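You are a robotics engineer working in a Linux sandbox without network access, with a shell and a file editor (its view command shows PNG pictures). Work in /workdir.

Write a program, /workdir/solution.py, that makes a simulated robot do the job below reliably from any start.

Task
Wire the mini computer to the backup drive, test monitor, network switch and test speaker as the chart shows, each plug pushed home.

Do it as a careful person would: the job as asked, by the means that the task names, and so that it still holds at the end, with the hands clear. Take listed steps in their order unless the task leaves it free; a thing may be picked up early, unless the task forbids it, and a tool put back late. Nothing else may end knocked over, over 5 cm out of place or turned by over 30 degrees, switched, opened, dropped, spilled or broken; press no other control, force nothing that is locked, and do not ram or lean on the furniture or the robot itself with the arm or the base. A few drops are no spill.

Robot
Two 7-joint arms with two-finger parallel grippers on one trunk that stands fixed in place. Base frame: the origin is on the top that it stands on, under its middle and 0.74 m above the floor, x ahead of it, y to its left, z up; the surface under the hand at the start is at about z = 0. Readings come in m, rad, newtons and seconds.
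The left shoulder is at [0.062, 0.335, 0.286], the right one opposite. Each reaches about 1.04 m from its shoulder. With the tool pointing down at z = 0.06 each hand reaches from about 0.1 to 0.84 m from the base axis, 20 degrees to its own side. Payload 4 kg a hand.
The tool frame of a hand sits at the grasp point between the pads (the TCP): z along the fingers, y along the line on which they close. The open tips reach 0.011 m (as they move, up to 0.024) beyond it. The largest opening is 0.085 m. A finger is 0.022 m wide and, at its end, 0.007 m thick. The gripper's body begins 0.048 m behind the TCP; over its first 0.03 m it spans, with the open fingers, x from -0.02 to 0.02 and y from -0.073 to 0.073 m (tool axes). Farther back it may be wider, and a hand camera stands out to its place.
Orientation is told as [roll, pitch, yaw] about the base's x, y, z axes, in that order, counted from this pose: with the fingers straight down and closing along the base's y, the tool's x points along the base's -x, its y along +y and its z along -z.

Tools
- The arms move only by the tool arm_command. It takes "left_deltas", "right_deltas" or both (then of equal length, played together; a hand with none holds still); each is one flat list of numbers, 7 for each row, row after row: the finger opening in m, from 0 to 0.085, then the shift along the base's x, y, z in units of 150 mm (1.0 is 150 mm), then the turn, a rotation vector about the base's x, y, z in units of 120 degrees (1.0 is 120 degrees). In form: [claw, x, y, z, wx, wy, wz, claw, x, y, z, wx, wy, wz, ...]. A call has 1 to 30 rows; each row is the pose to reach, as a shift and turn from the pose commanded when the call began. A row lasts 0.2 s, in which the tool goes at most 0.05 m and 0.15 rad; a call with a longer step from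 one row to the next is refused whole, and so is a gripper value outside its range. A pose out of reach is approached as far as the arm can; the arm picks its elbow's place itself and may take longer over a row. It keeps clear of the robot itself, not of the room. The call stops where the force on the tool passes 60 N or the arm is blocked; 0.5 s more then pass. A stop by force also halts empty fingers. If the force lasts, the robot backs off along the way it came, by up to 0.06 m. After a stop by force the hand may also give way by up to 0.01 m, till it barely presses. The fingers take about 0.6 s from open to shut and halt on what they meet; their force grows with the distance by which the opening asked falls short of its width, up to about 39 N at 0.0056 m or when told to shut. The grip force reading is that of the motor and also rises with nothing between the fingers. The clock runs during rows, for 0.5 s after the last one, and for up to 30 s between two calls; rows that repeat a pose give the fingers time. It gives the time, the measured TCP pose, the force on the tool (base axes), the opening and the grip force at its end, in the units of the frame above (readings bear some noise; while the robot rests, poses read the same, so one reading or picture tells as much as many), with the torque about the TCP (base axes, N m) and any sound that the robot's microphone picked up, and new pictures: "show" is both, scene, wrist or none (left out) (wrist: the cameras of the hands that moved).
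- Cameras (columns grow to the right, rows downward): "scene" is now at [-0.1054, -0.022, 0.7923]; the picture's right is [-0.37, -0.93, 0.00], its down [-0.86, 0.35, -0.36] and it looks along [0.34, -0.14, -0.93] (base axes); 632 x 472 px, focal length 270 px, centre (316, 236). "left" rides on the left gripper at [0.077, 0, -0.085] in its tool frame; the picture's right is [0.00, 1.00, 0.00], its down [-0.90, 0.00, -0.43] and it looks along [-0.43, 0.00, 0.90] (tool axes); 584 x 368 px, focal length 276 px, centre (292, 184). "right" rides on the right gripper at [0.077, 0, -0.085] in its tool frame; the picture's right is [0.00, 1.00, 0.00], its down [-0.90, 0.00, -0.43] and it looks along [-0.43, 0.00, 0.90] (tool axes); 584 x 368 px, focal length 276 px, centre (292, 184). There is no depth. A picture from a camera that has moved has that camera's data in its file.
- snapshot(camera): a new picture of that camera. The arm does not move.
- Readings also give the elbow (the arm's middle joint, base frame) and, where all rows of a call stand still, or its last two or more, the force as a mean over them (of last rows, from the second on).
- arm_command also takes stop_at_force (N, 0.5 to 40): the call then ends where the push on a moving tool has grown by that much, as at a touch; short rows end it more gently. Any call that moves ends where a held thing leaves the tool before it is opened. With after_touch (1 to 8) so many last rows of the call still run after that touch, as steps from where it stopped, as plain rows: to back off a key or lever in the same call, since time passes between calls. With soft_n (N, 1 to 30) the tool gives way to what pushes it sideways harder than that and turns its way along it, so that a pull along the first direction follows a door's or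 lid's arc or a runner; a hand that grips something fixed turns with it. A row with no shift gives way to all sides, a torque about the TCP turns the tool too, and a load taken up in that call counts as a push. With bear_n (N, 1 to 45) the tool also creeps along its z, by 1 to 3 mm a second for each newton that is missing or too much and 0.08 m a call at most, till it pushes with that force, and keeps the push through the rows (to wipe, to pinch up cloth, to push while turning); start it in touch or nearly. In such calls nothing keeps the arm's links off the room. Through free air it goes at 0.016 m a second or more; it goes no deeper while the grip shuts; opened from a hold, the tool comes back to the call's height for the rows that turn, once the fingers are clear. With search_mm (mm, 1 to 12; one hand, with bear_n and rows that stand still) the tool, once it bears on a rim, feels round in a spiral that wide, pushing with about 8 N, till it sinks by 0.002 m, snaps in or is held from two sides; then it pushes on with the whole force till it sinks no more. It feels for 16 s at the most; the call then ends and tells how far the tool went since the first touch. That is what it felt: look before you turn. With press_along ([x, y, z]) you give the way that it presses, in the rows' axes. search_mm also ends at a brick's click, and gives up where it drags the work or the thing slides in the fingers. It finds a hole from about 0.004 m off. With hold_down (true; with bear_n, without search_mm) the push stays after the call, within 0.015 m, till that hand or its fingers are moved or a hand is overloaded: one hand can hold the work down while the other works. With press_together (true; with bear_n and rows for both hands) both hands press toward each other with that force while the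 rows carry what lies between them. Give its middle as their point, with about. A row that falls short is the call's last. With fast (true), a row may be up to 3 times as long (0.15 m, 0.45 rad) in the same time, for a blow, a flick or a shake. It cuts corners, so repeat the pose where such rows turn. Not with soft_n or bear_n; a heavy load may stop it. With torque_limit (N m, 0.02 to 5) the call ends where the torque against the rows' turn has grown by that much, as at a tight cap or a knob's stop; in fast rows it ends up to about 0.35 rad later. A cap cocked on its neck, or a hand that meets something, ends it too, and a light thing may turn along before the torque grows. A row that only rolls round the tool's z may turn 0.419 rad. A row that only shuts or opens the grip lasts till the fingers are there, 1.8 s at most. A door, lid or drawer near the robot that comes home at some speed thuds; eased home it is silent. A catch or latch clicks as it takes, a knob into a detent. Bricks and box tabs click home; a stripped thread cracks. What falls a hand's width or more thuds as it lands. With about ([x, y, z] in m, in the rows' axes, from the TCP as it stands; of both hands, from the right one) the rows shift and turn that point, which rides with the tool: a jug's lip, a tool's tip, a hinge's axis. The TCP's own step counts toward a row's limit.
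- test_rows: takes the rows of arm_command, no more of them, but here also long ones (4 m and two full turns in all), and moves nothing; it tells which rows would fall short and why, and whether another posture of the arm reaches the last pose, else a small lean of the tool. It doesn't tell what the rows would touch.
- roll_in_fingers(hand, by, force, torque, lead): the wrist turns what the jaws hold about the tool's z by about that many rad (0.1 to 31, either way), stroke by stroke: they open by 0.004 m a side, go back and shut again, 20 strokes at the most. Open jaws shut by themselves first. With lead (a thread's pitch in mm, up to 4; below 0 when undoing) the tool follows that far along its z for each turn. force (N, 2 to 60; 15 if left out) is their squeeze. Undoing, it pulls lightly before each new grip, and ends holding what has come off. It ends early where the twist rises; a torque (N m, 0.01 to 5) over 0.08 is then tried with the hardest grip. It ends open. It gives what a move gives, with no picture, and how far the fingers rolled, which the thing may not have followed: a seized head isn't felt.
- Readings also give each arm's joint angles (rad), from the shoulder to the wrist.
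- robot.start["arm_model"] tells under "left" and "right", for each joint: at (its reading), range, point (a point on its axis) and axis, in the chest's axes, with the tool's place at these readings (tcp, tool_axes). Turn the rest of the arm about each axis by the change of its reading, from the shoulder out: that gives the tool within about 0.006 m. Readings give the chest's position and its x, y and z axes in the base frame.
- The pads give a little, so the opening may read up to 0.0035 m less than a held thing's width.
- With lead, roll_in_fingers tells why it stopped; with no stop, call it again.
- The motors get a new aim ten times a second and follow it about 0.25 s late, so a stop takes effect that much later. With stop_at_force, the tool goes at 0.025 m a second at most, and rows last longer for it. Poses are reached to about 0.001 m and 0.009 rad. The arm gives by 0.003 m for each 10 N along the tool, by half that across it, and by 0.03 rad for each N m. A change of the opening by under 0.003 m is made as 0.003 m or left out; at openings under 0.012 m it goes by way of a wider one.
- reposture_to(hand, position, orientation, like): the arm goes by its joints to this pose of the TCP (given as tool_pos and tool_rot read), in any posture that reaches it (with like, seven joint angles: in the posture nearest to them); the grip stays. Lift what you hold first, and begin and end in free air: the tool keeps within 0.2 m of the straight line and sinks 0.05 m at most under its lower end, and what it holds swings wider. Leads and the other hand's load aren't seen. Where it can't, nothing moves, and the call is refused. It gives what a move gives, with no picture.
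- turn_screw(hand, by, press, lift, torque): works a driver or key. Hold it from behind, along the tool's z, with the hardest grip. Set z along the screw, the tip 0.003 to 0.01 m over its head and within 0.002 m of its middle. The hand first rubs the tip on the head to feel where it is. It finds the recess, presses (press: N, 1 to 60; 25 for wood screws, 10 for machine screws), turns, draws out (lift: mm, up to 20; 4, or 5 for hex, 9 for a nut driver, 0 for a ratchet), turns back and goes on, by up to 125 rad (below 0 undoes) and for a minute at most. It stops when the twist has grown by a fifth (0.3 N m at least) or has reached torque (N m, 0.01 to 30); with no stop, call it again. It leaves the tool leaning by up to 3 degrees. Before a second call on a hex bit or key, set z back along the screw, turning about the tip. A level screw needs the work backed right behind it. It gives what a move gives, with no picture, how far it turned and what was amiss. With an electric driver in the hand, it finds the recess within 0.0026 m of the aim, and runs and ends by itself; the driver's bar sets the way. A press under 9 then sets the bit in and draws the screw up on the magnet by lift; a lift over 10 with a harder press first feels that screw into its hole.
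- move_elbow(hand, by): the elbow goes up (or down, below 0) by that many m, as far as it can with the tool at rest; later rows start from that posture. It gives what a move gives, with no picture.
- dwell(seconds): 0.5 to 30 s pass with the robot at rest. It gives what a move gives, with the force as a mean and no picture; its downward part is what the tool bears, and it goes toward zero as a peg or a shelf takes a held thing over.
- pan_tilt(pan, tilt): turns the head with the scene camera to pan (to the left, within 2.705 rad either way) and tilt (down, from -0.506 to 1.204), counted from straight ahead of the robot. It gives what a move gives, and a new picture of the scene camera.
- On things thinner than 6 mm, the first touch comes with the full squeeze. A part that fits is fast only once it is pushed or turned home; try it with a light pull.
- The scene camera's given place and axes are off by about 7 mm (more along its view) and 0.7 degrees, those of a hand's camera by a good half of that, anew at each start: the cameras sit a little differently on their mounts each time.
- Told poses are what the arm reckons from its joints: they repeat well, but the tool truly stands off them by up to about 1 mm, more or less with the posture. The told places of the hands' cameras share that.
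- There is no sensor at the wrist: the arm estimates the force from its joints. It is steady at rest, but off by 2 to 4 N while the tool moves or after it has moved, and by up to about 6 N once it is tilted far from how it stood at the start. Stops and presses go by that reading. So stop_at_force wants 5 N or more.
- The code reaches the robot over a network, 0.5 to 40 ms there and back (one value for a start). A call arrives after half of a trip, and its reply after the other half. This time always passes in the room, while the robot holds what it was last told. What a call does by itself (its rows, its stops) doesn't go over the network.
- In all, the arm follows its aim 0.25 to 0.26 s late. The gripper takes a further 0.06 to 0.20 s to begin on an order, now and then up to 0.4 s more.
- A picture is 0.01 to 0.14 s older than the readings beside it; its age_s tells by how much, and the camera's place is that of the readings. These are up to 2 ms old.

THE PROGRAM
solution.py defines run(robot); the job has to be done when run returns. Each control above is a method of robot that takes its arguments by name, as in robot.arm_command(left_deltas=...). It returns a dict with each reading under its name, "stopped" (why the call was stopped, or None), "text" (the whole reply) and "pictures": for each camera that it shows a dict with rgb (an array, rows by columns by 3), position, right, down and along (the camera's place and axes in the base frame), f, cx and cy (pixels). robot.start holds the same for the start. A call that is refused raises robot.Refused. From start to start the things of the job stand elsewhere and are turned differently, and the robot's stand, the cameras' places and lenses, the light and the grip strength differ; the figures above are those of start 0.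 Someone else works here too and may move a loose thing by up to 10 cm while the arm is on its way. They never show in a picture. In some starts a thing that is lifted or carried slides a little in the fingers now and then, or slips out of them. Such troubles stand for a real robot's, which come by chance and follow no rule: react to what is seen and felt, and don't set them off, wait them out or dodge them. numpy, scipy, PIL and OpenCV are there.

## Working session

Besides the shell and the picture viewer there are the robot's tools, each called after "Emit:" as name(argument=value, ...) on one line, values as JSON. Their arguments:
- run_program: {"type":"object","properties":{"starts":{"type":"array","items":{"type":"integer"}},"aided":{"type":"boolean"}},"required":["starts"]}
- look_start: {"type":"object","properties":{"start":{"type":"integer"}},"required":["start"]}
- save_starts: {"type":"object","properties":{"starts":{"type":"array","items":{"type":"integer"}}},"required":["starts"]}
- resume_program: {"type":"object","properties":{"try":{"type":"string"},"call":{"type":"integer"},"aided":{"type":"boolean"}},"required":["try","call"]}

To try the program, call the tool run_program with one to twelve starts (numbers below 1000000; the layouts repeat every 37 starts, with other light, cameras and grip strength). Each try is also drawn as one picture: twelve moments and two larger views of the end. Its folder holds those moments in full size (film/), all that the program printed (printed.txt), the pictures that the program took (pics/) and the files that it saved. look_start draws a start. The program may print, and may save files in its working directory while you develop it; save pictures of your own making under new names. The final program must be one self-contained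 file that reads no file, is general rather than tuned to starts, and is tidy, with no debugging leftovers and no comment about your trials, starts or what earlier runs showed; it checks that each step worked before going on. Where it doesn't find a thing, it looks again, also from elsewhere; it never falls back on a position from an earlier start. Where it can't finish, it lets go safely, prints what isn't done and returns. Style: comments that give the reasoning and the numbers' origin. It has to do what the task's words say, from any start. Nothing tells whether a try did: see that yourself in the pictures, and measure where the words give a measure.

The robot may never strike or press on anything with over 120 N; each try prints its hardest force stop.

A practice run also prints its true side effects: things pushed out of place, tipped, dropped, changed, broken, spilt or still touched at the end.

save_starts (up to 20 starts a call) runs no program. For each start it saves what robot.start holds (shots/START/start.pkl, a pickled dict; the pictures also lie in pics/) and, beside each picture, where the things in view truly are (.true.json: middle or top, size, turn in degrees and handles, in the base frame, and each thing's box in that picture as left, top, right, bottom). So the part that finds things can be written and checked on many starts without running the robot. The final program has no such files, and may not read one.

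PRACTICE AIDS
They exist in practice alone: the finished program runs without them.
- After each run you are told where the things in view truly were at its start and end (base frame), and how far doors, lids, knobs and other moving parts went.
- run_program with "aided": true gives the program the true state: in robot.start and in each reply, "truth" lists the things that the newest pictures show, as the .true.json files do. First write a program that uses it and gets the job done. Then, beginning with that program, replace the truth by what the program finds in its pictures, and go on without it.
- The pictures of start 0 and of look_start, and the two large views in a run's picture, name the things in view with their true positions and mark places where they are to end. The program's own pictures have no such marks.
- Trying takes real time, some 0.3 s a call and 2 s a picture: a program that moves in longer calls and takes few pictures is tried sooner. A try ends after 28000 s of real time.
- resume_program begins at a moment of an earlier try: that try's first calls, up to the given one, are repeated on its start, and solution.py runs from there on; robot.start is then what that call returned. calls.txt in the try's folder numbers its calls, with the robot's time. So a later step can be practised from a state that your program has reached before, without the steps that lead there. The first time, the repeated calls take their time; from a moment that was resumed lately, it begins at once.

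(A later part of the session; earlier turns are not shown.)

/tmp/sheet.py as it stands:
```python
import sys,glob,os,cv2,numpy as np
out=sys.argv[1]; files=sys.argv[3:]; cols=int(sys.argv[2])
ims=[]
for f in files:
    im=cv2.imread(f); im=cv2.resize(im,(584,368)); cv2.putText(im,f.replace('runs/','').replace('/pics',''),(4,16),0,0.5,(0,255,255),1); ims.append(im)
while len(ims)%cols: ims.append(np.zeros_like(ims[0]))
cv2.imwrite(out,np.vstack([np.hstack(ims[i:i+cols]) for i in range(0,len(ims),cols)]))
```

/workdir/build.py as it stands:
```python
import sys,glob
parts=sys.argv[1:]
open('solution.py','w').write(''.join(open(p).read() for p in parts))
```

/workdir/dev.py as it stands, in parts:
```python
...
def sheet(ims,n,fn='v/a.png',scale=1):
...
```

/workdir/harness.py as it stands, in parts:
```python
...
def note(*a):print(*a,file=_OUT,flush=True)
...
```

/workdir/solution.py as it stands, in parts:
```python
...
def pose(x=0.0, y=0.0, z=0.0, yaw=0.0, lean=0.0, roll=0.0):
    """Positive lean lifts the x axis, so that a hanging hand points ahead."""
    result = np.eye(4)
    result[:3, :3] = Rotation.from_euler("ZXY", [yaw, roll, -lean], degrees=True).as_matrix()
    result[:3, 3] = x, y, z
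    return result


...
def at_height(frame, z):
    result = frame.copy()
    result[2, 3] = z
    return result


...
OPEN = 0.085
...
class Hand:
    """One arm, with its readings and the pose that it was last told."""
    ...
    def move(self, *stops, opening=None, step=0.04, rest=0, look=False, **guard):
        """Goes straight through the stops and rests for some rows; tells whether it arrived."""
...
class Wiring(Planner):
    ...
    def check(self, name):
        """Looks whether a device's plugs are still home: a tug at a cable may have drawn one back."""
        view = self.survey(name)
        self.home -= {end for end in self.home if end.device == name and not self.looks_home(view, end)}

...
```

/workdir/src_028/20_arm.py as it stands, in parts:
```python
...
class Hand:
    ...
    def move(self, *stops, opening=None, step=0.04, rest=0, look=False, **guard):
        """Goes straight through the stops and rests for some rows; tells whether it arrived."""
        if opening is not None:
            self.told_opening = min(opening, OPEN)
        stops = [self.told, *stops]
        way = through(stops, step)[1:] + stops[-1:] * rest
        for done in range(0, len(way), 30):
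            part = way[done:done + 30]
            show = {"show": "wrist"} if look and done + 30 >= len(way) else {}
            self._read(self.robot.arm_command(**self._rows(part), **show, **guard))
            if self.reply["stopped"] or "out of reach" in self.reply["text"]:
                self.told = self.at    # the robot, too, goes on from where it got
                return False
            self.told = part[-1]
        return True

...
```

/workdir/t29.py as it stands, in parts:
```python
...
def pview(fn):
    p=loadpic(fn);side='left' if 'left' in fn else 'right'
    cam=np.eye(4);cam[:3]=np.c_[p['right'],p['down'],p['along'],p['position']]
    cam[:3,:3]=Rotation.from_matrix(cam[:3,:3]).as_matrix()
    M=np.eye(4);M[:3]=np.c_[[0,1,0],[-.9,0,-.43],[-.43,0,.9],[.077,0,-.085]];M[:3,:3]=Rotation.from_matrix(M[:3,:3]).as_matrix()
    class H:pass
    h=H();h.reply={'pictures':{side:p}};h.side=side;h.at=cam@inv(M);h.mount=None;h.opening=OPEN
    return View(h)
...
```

View /tmp/a.png

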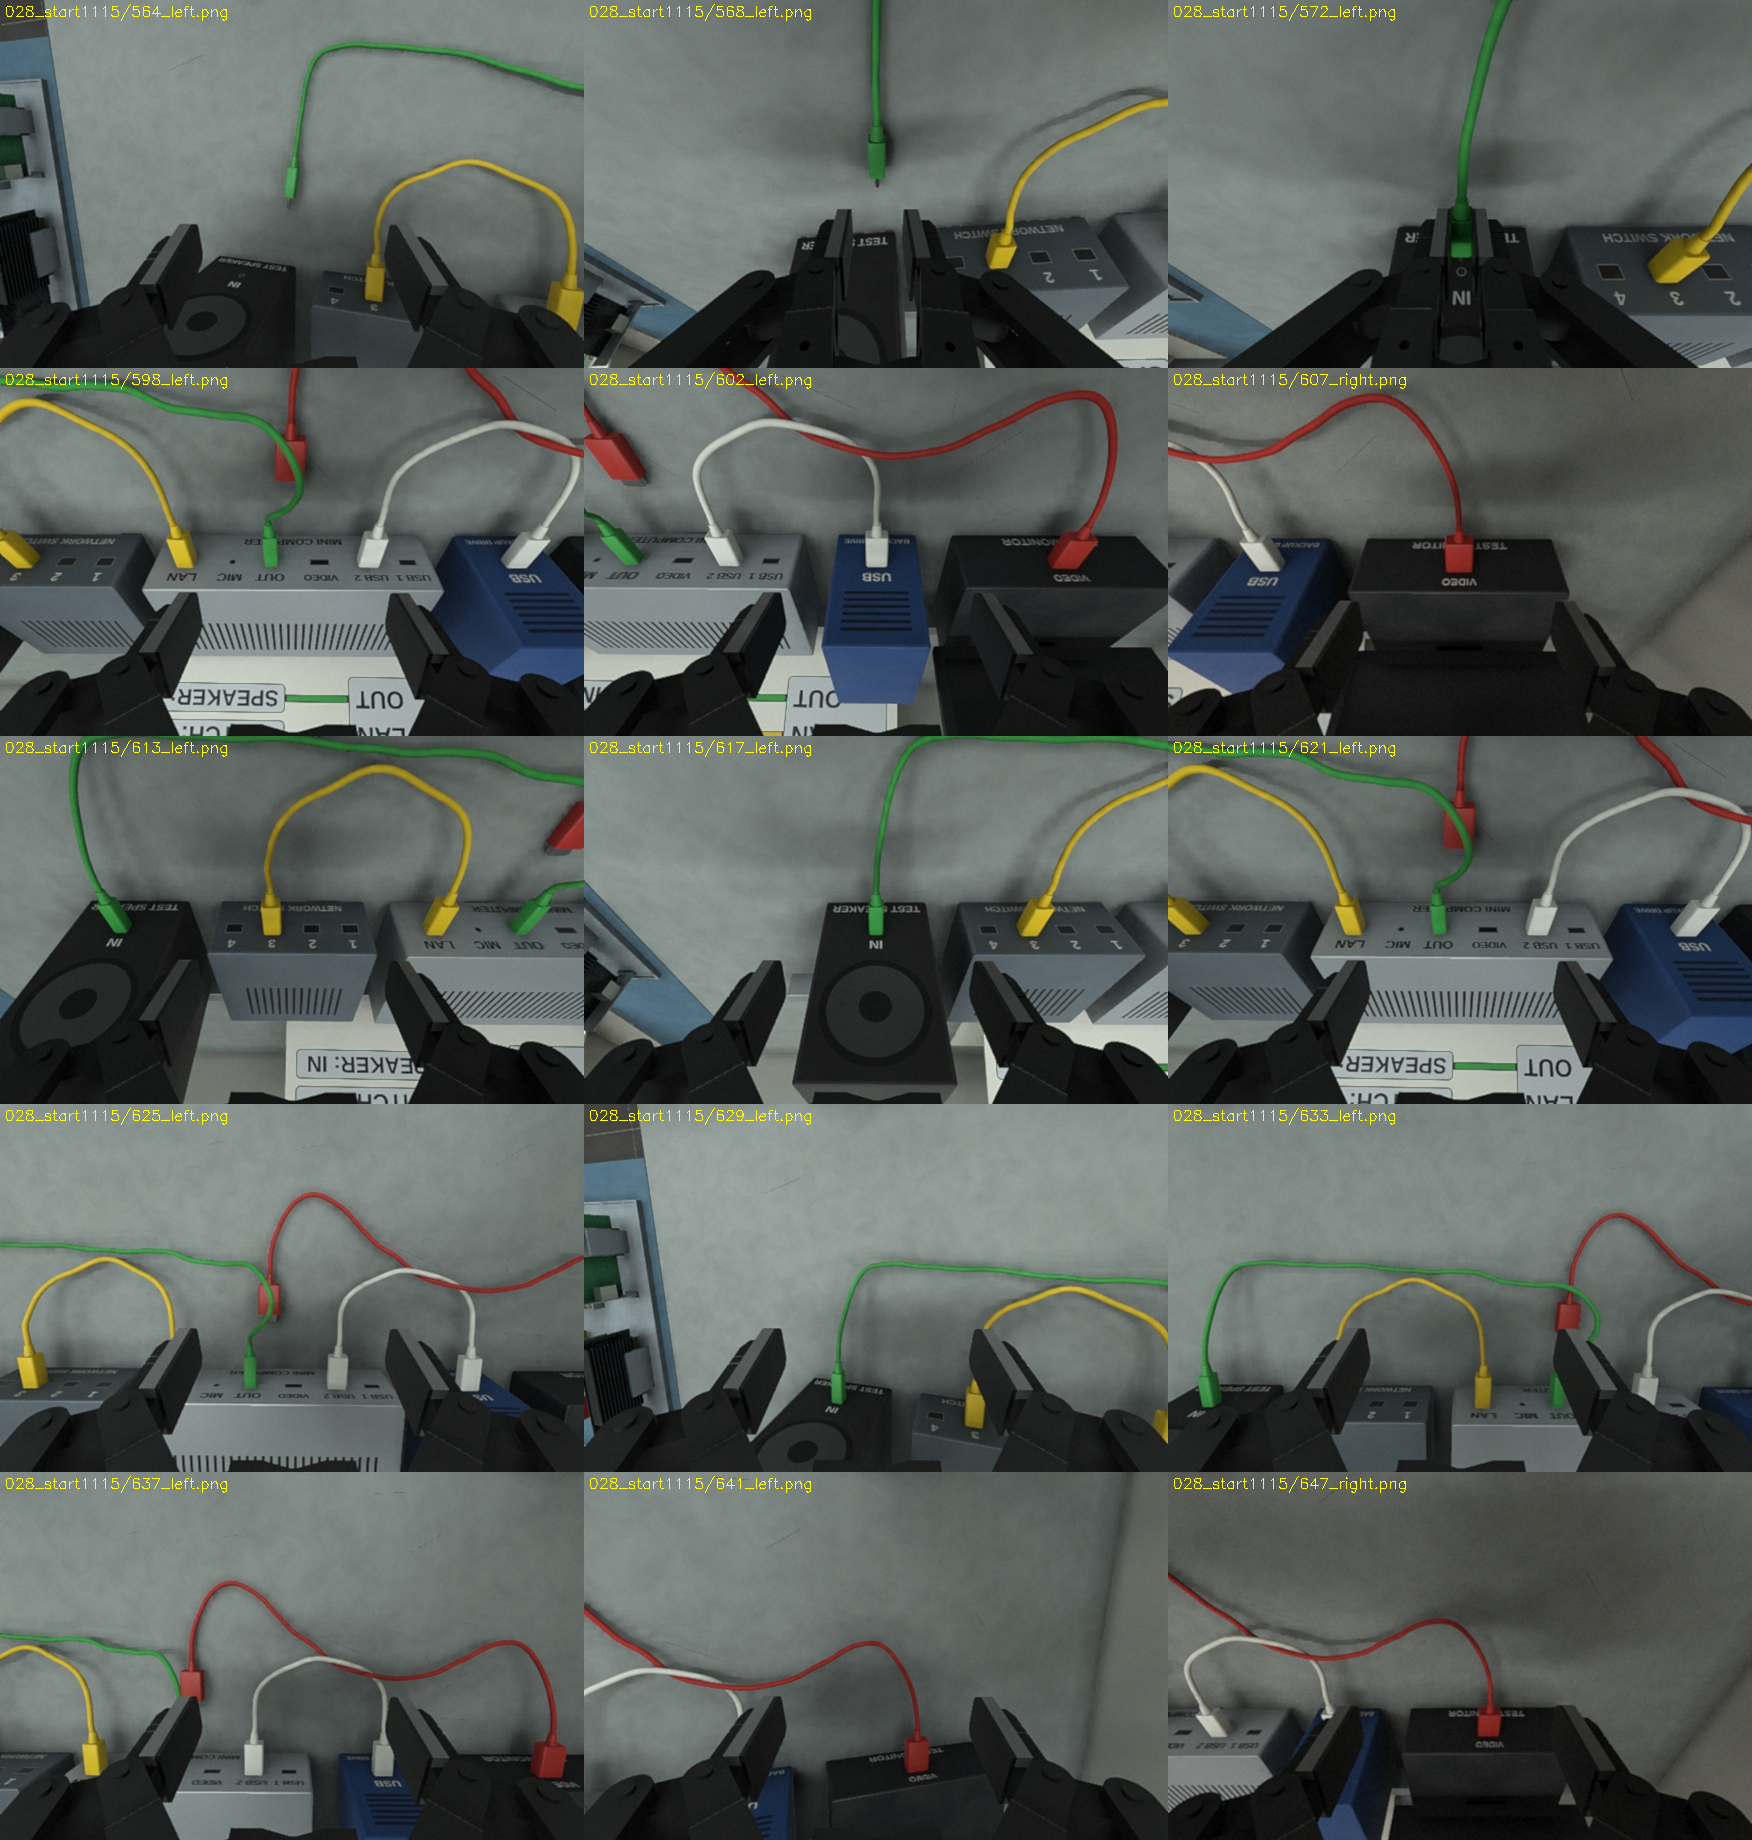

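```bash
cd /workdir; P=runs/028_start1115/pics; python3 /tmp/sheet.py /tmp/a.png 3 $P/{651_right,655_right,662_right,665_right,683_right,687_right}.png; python3 /tmp/sheet.py /tmp/b.png 4 $(ls $P/*.png | awk -F/ '$NF+0>=58 && $NF+0<=207'); python3 /tmp/sheet.py /tmp/c.png 4 $(ls $P/*.png | awk -F/ '$NF+0>=266 && $NF+0<=416');  sed -n '620,640p' runs/028_start1115/calls.txt | sed 's/ arm_command//' | tr '\n' ';'
```

```text
620 1273.2 s;621 1273.9 s;622 1275.0 s;623 1276.3 s;624 1278.3 s;625 1280.4 s reposture_to;626 1281.7 s;627 1283.7 s;628 1285.8 s;629 1287.7 s reposture_to;630 1289.0 s;631 1290.1 s;632 1294.3 s;633 1296.0 s reposture_to;634 1297.2 s;635 1298.3 s;636 1302.3 s;637 1315.2 s reposture_to;638 1318.5 s reposture_to;639 1319.8 s;640 1320.9 s;
```

View /tmp/a.png

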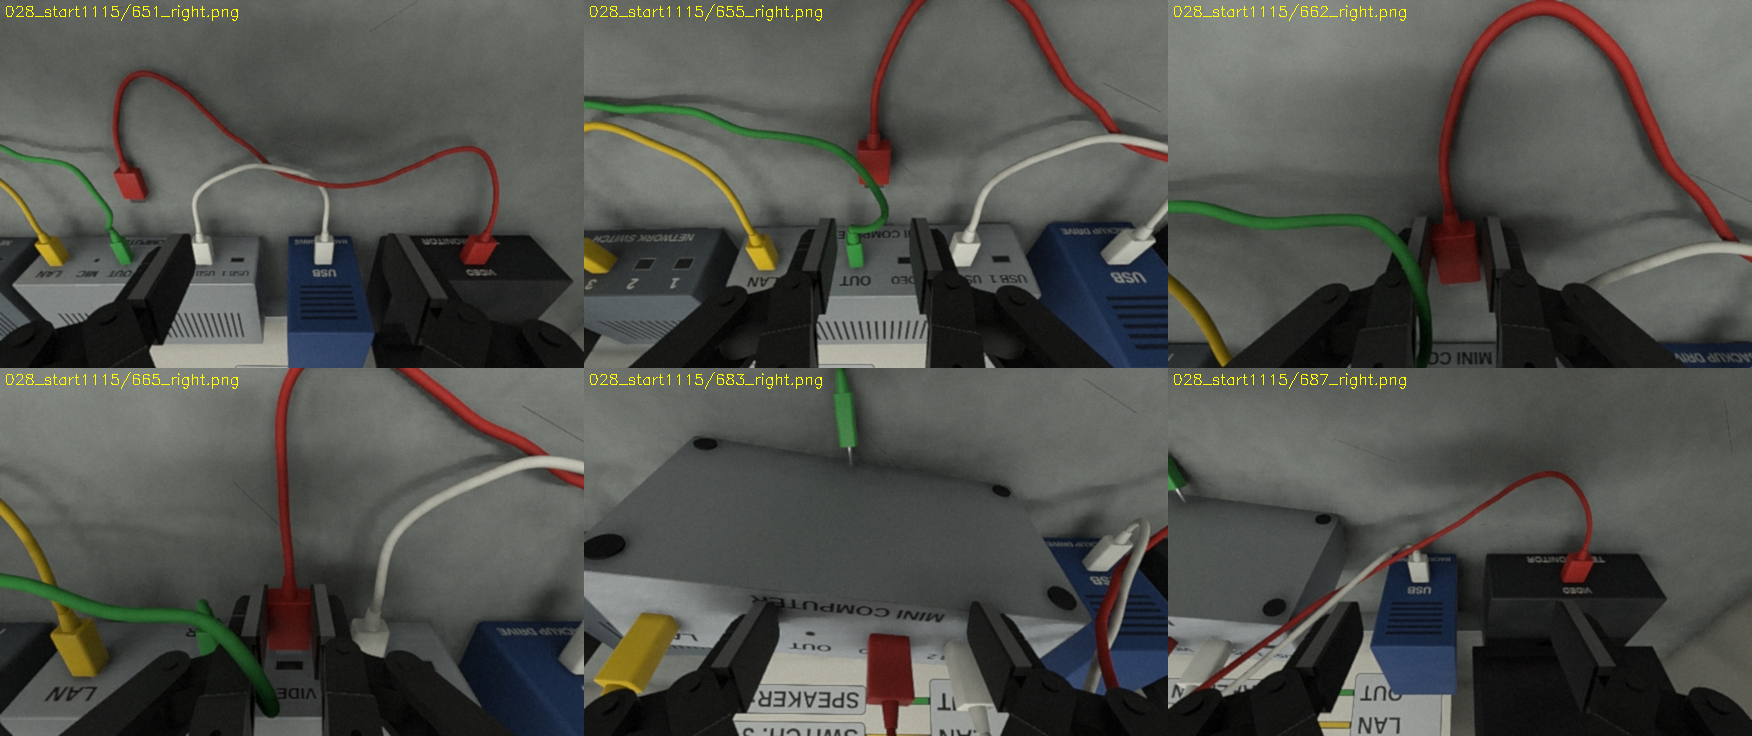

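View /tmp/c.png

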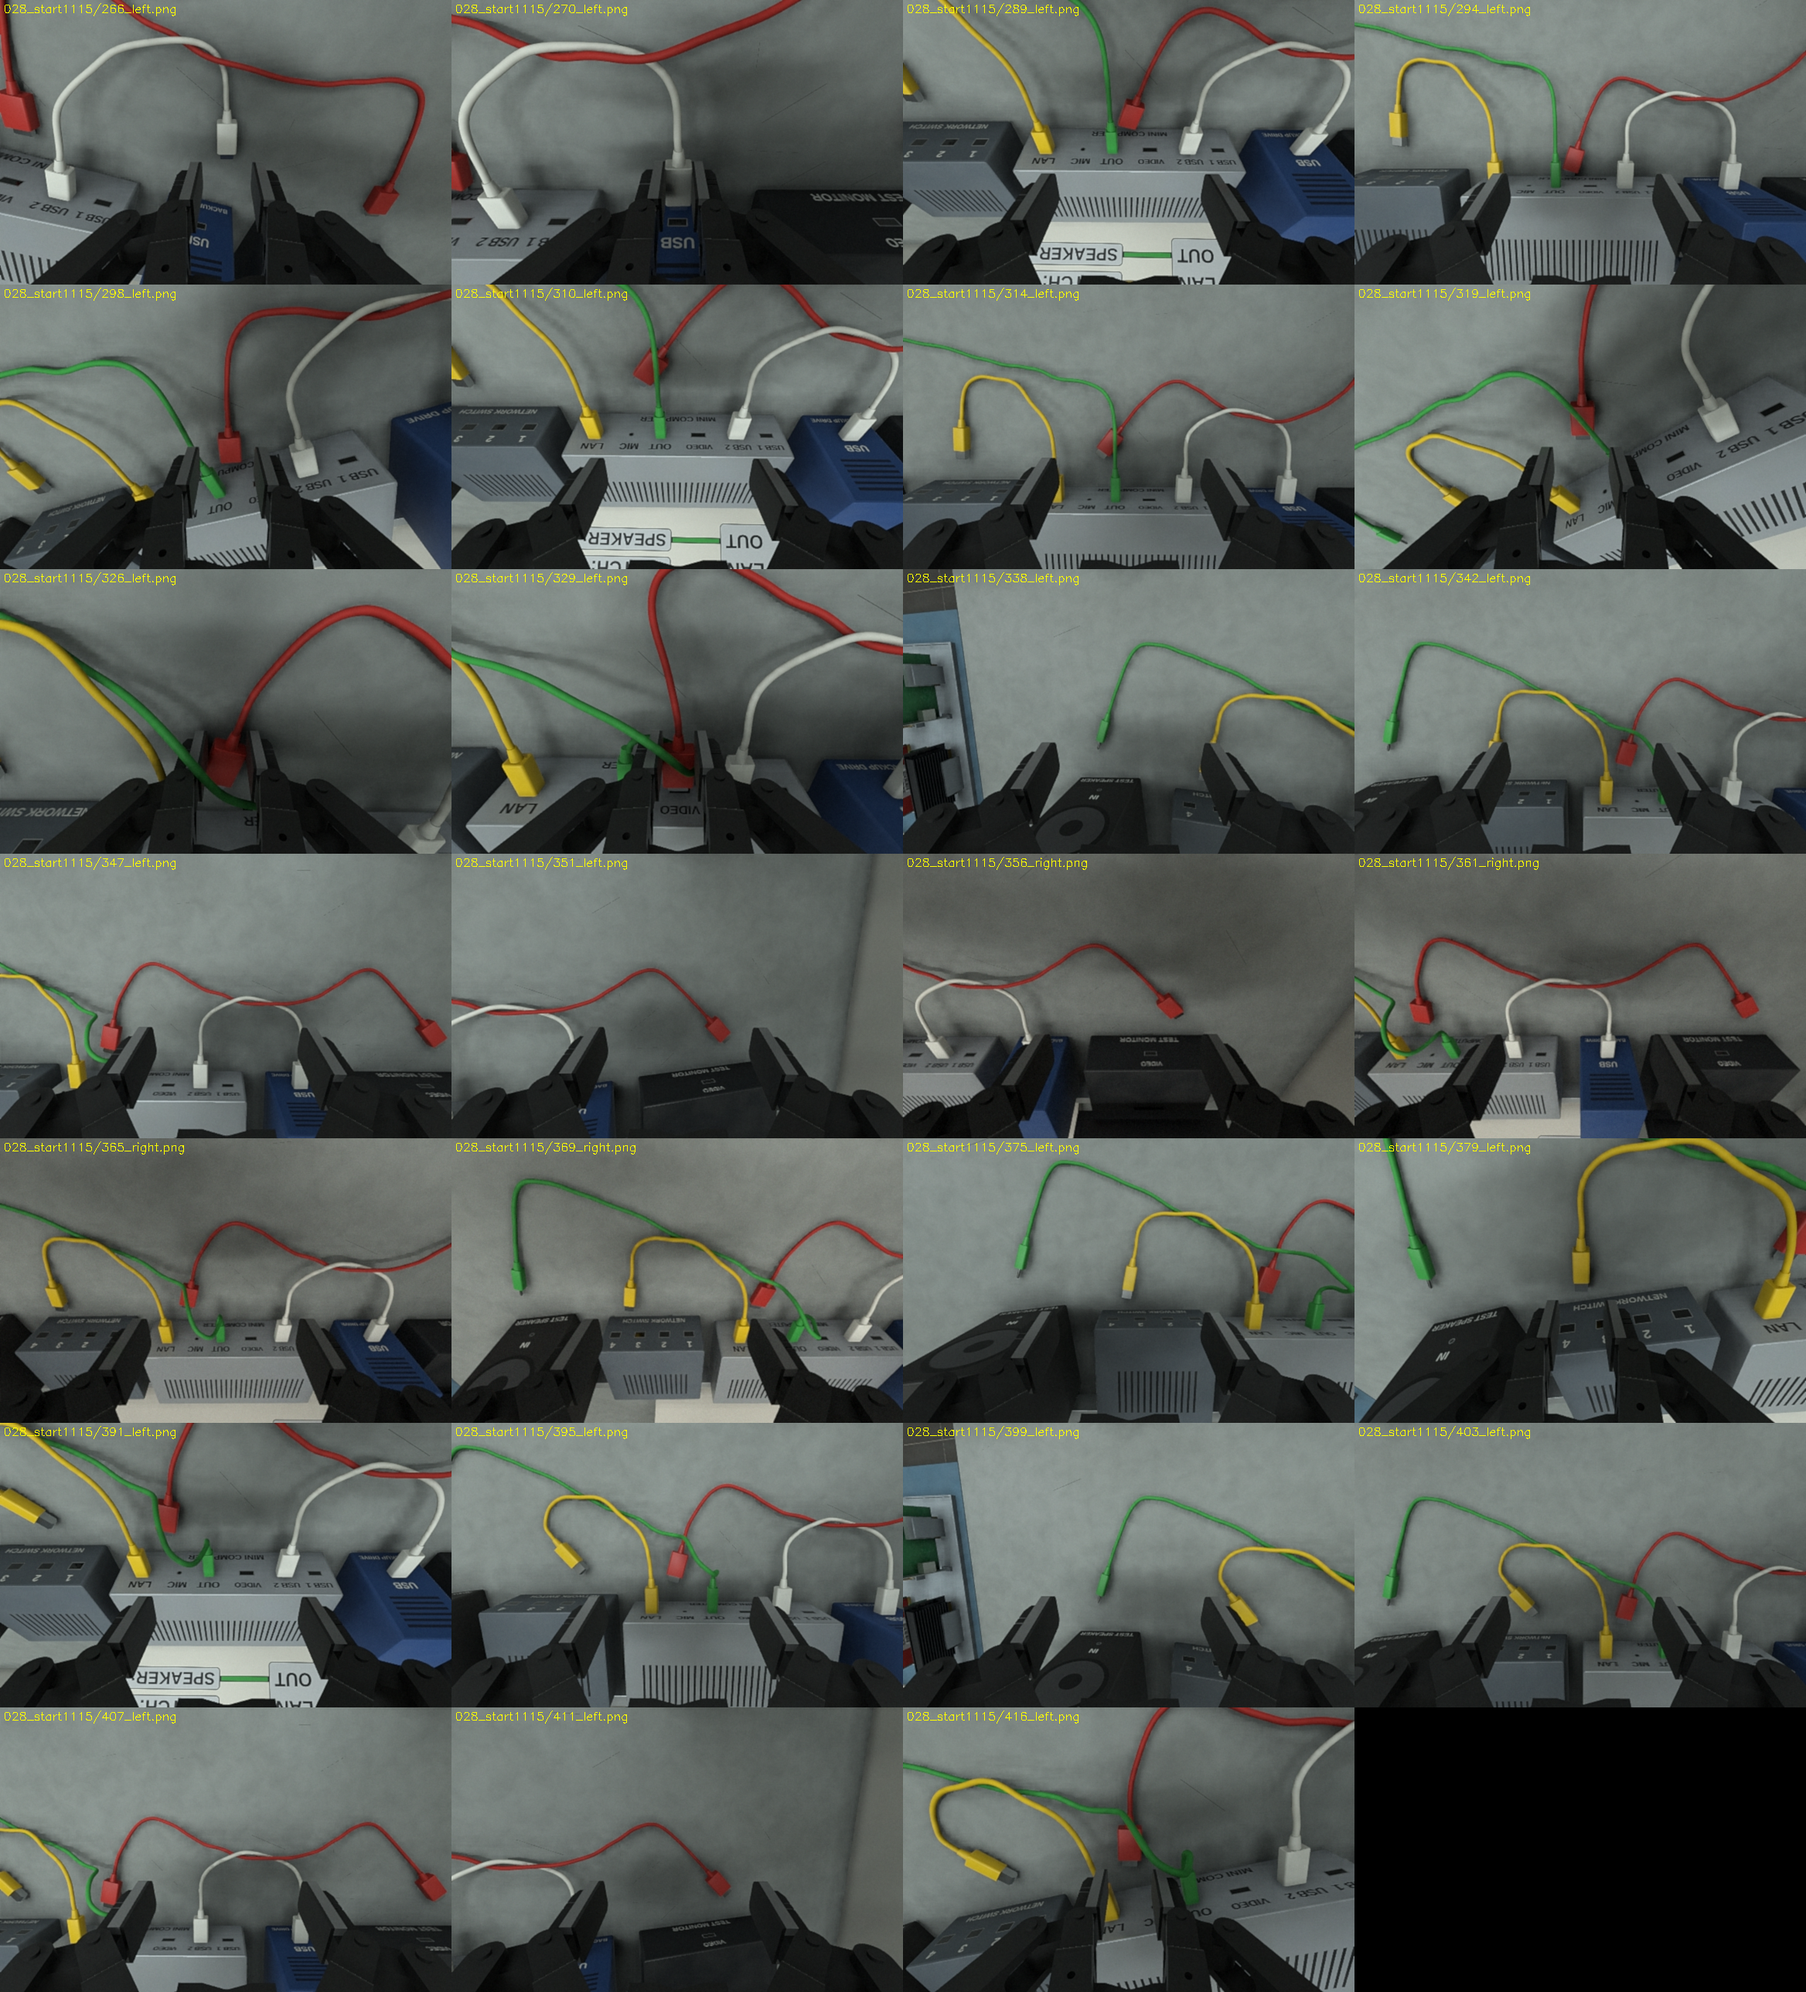

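```bash
cd /workdir; P=runs/028_start1140/pics; python3 /tmp/sheet.py /tmp/a.png 4 $P/{312_left,318_right,324_right,398_right,402_right,406_right,413_right,417_right,618_left,622_left,626_left,631_left,641_left,645_left,649_left,656_left,665_left,670_right,692_left,696_left}.png;  python3 /tmp/sheet.py /tmp/b.png 4 $P/{068_right,079_left,084_left,093_left,103_left,138_left,143_left,147_left,180_left,184_left,188_left,193_left,206_left,211_left,219_left,224_left,249_left,273_left,277_left,281_left}.png
```

```text
(no output)
```

View /tmp/a.png

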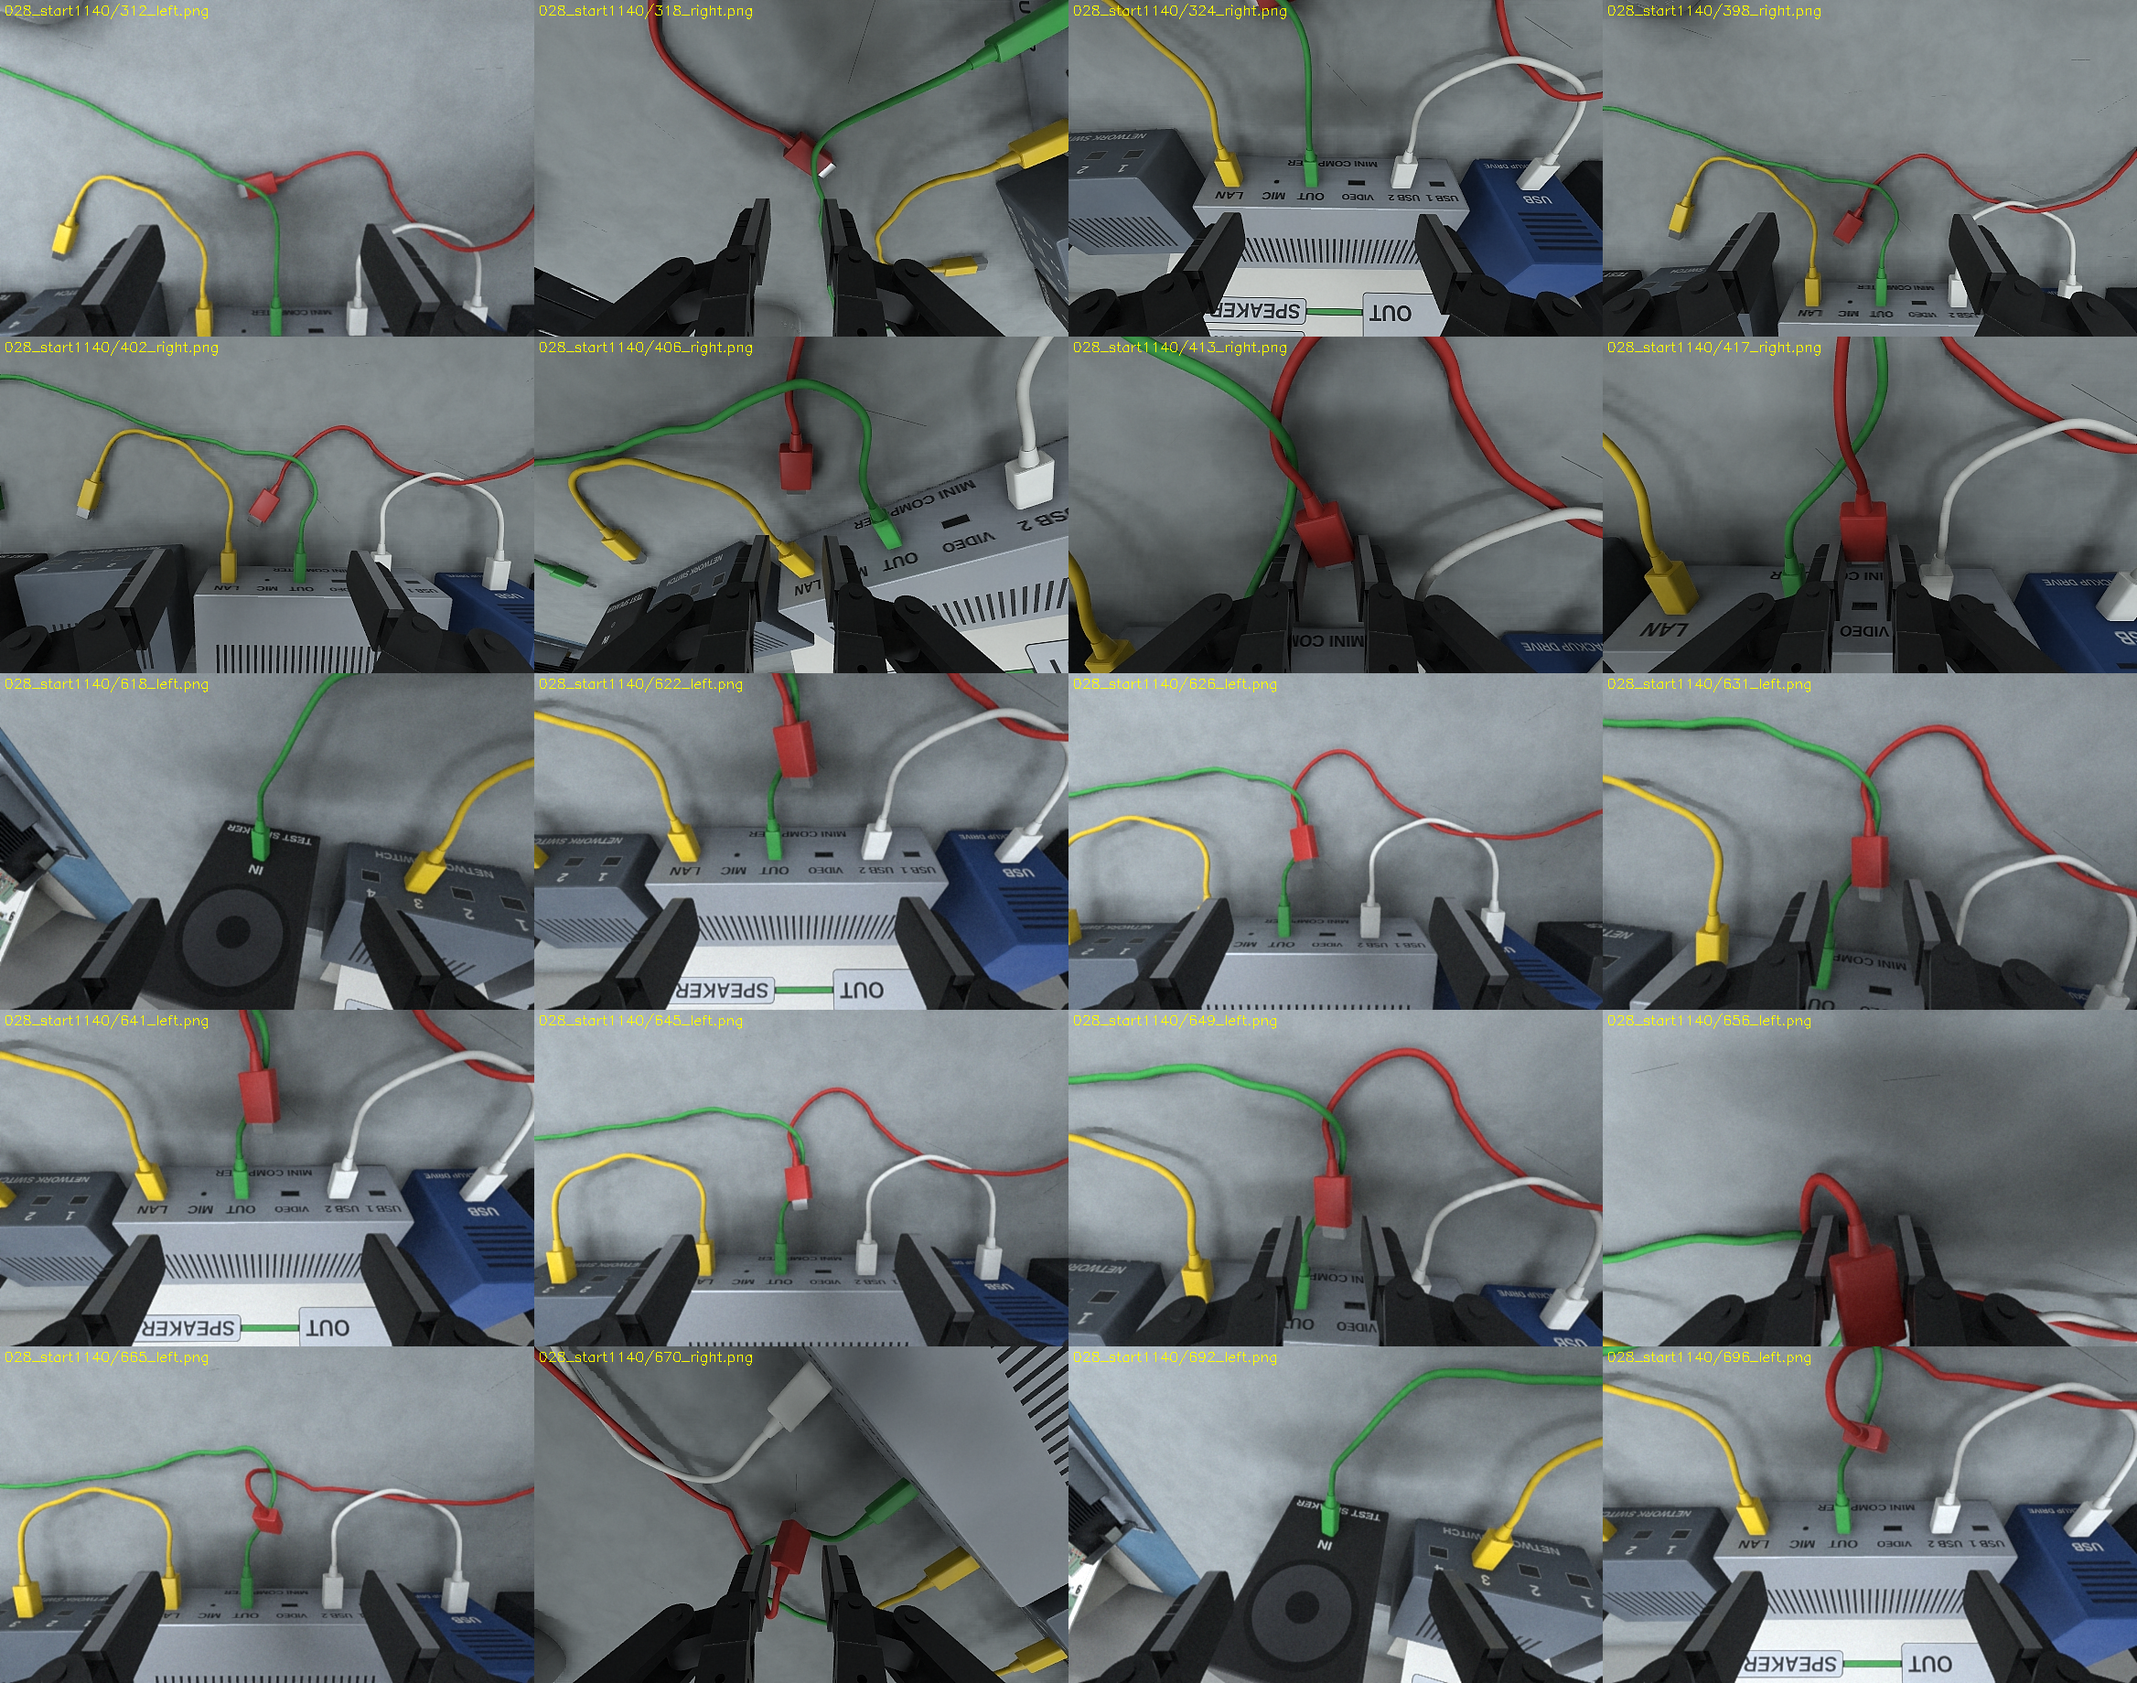

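View /tmp/b.png

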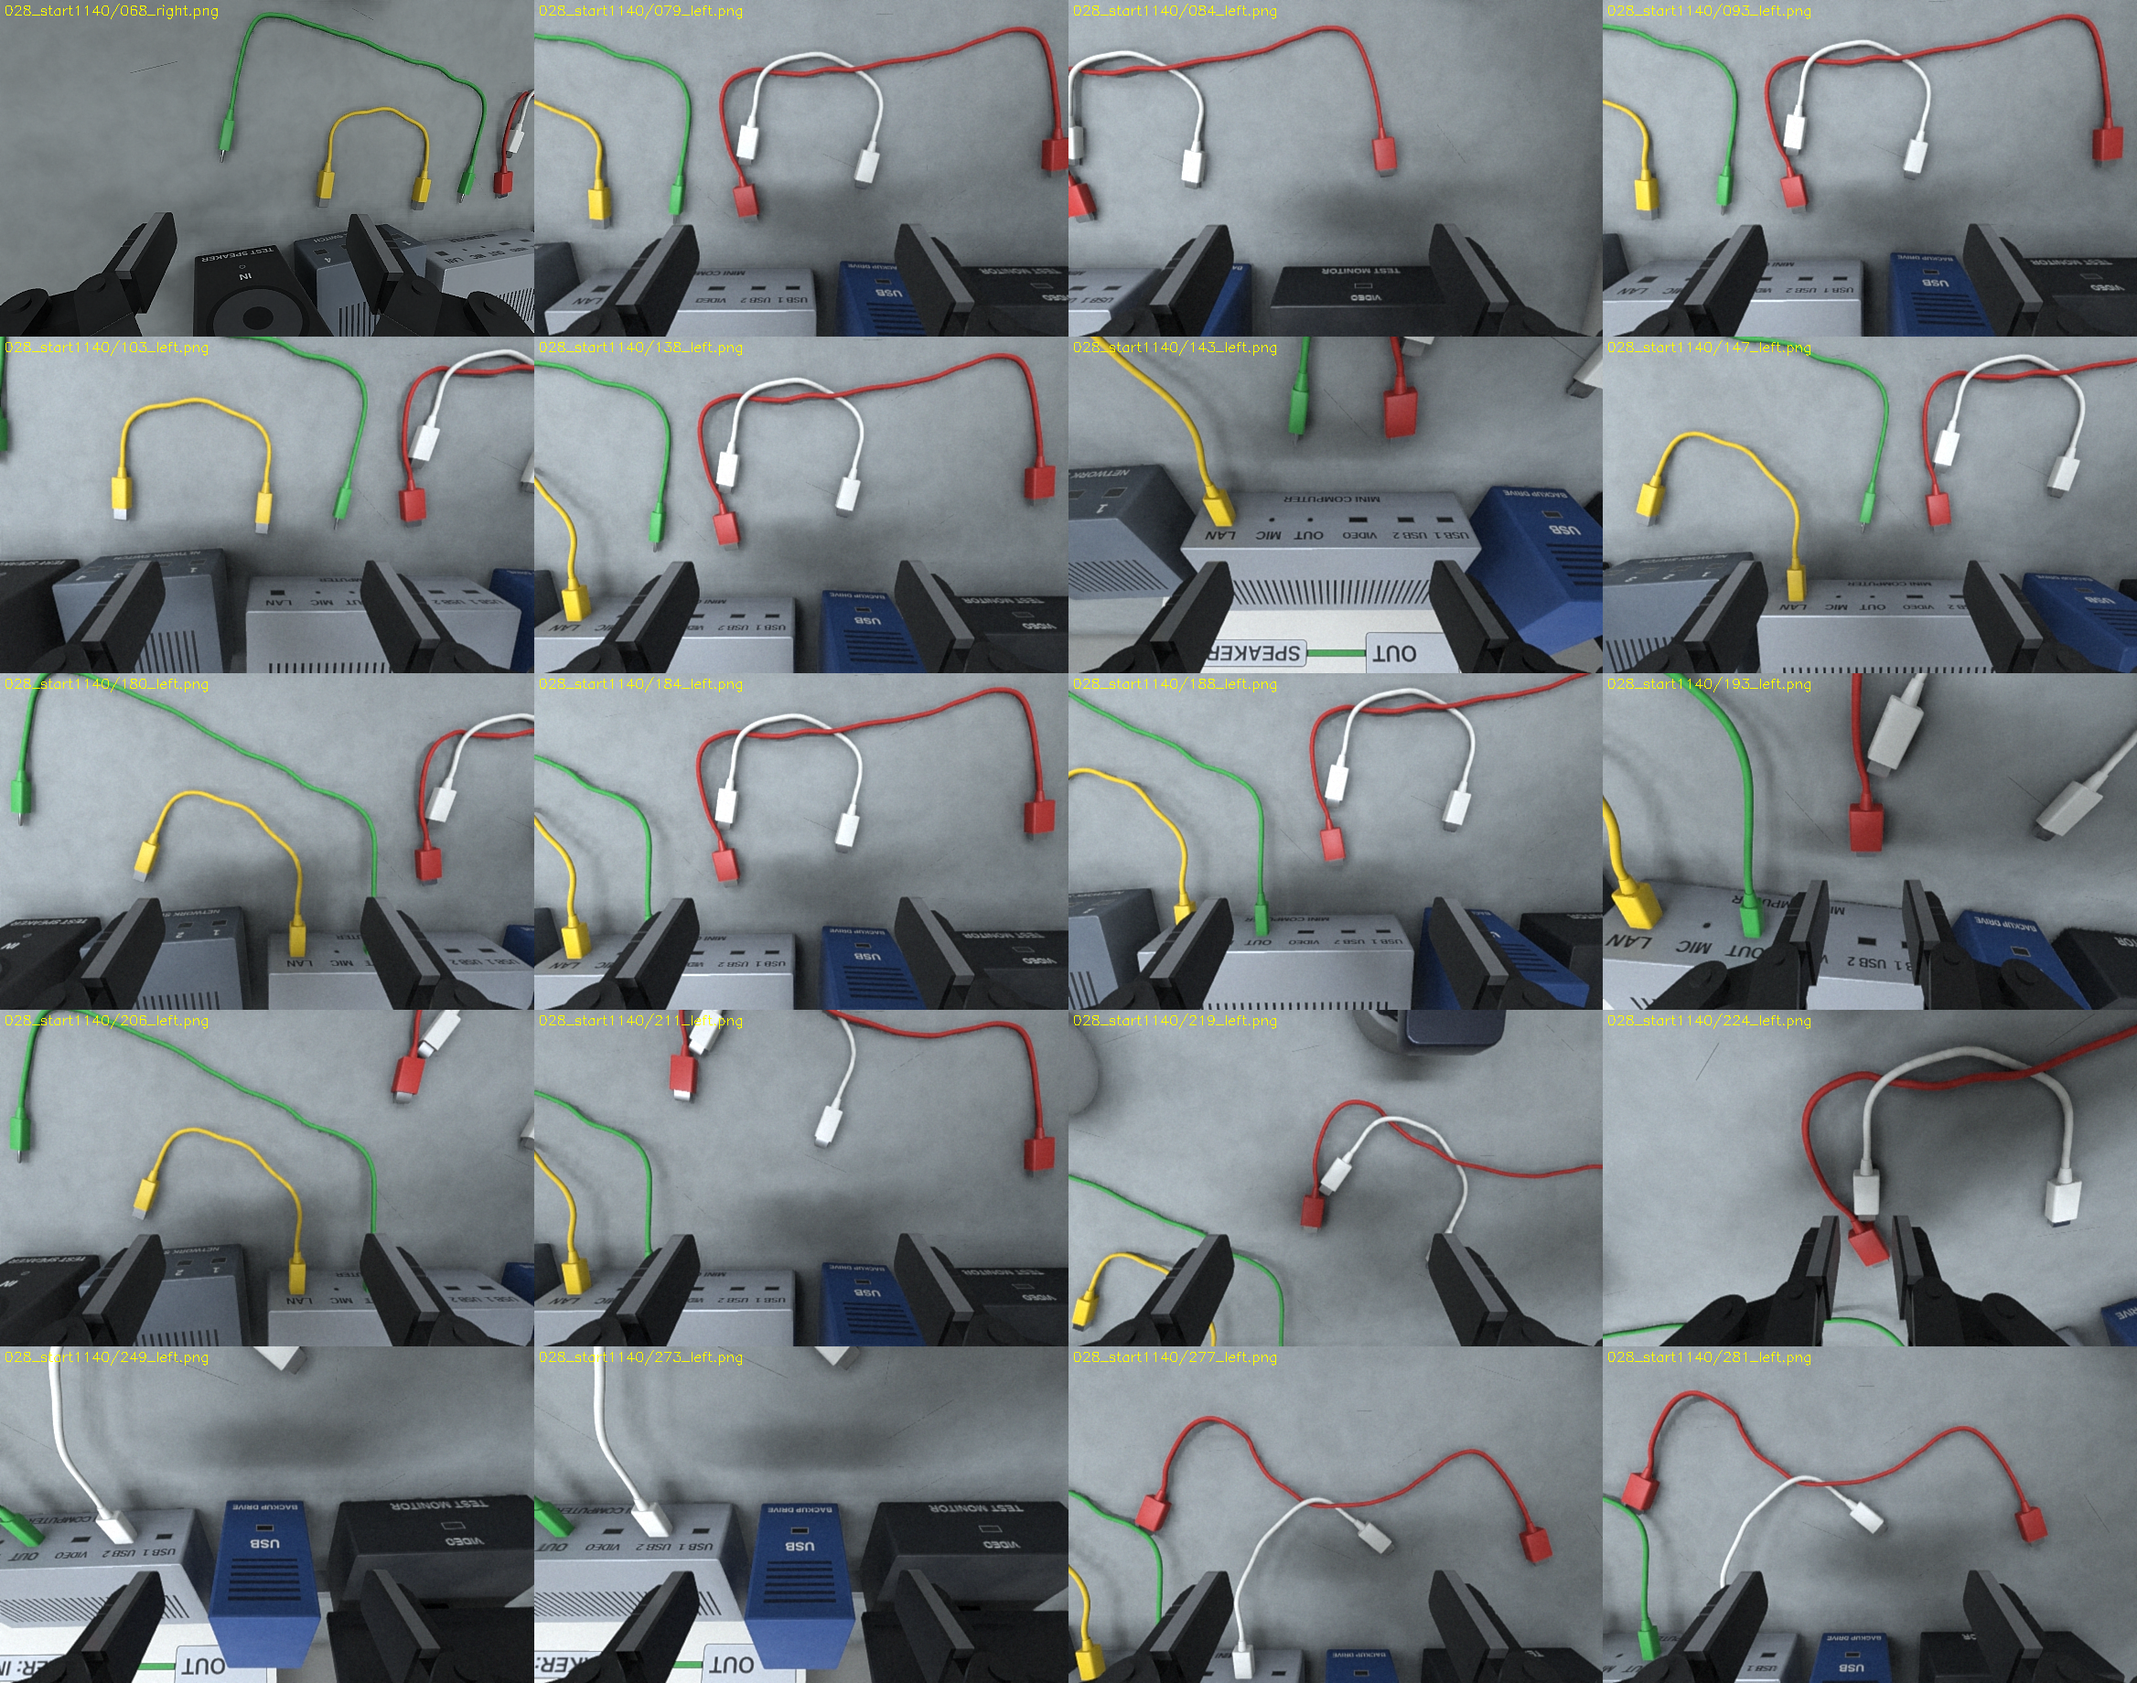

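```bash
cd /workdir
cat > exp_hook.py <<'E'

def run(robot):
    h=Hand(robot,'right');h.told_opening=h.opening;start=h.at;F0=h.force.copy()
    for z in np.arange(0.02,0.24,0.02):
        ok=h.move(pose(z=z)@start,rest=2,look=round(z*100)%4==0,stop_at_force=7)
        note('Z',z,ok,(h.force-F0).round(1))
        if not ok:break
    h.move(rest=2,look=True);robot.snapshot(camera='scene')
    note('REST',(h.force-F0).round(1))
    h.move(pose(z=-0.02)@h.told,rest=2);note('DOWN',(h.force-F0).round(1))
    h.move(opening=OPEN,rest=4,look=True);note('OPEN',(h.force-F0).round(1))
    ok=h.move(at_height(h.told,0.27),rest=2,look=True,stop_at_force=7);note('UP',ok,(h.force-F0).round(1))
E
python3 build.py src/[1-8]*.py exp_hook.py harness.py && python3 -c "import solution"; sed -n 76,92p solution.py; sed -n 608,618p solution.py
```

```text
    return result


def through(stops, step, turn_step=0.13):
    """Poses on straight lines through the stops, at most step (m) and turn_step (rad) apart."""
    way = stops[:1]
    for a, b in zip(stops, stops[1:]):
        turn = turn_between(a, b)
        count = int(max(distance(a, b) / step, np.linalg.norm(turn) / turn_step)) + 1
        shares = np.arange(1, count + 1)[:, None] / count
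        poses = np.tile(np.eye(4), (count, 1, 1))
        poses[:, :3, :3] = Rotation.from_rotvec(shares * turn).as_matrix() @ a[:3, :3]
        poses[:, :3, 3] = a[:3, 3] + shares * (b[:3, 3] - a[:3, 3])
        way += list(poses)
    return way


                     for x, radius in ((-BODY, 0.004), (-BODY - 0.012, 0.0025)) for turn in turns])


def beyond_outline(corners, pixels):
    """How far pixels lie outside the convex outline round these corners; below 0 inside it."""
    outline = cv2.convexHull(corners.astype(np.float32))[:, 0]
    sides = np.roll(outline, -1, axis=0) - outline
    normals = sides[:, ::-1] * [1, -1] / np.linalg.norm(sides, axis=1)[:, None]
    return (pixels @ normals.T - (outline * normals).sum(1)).max(-1)
```

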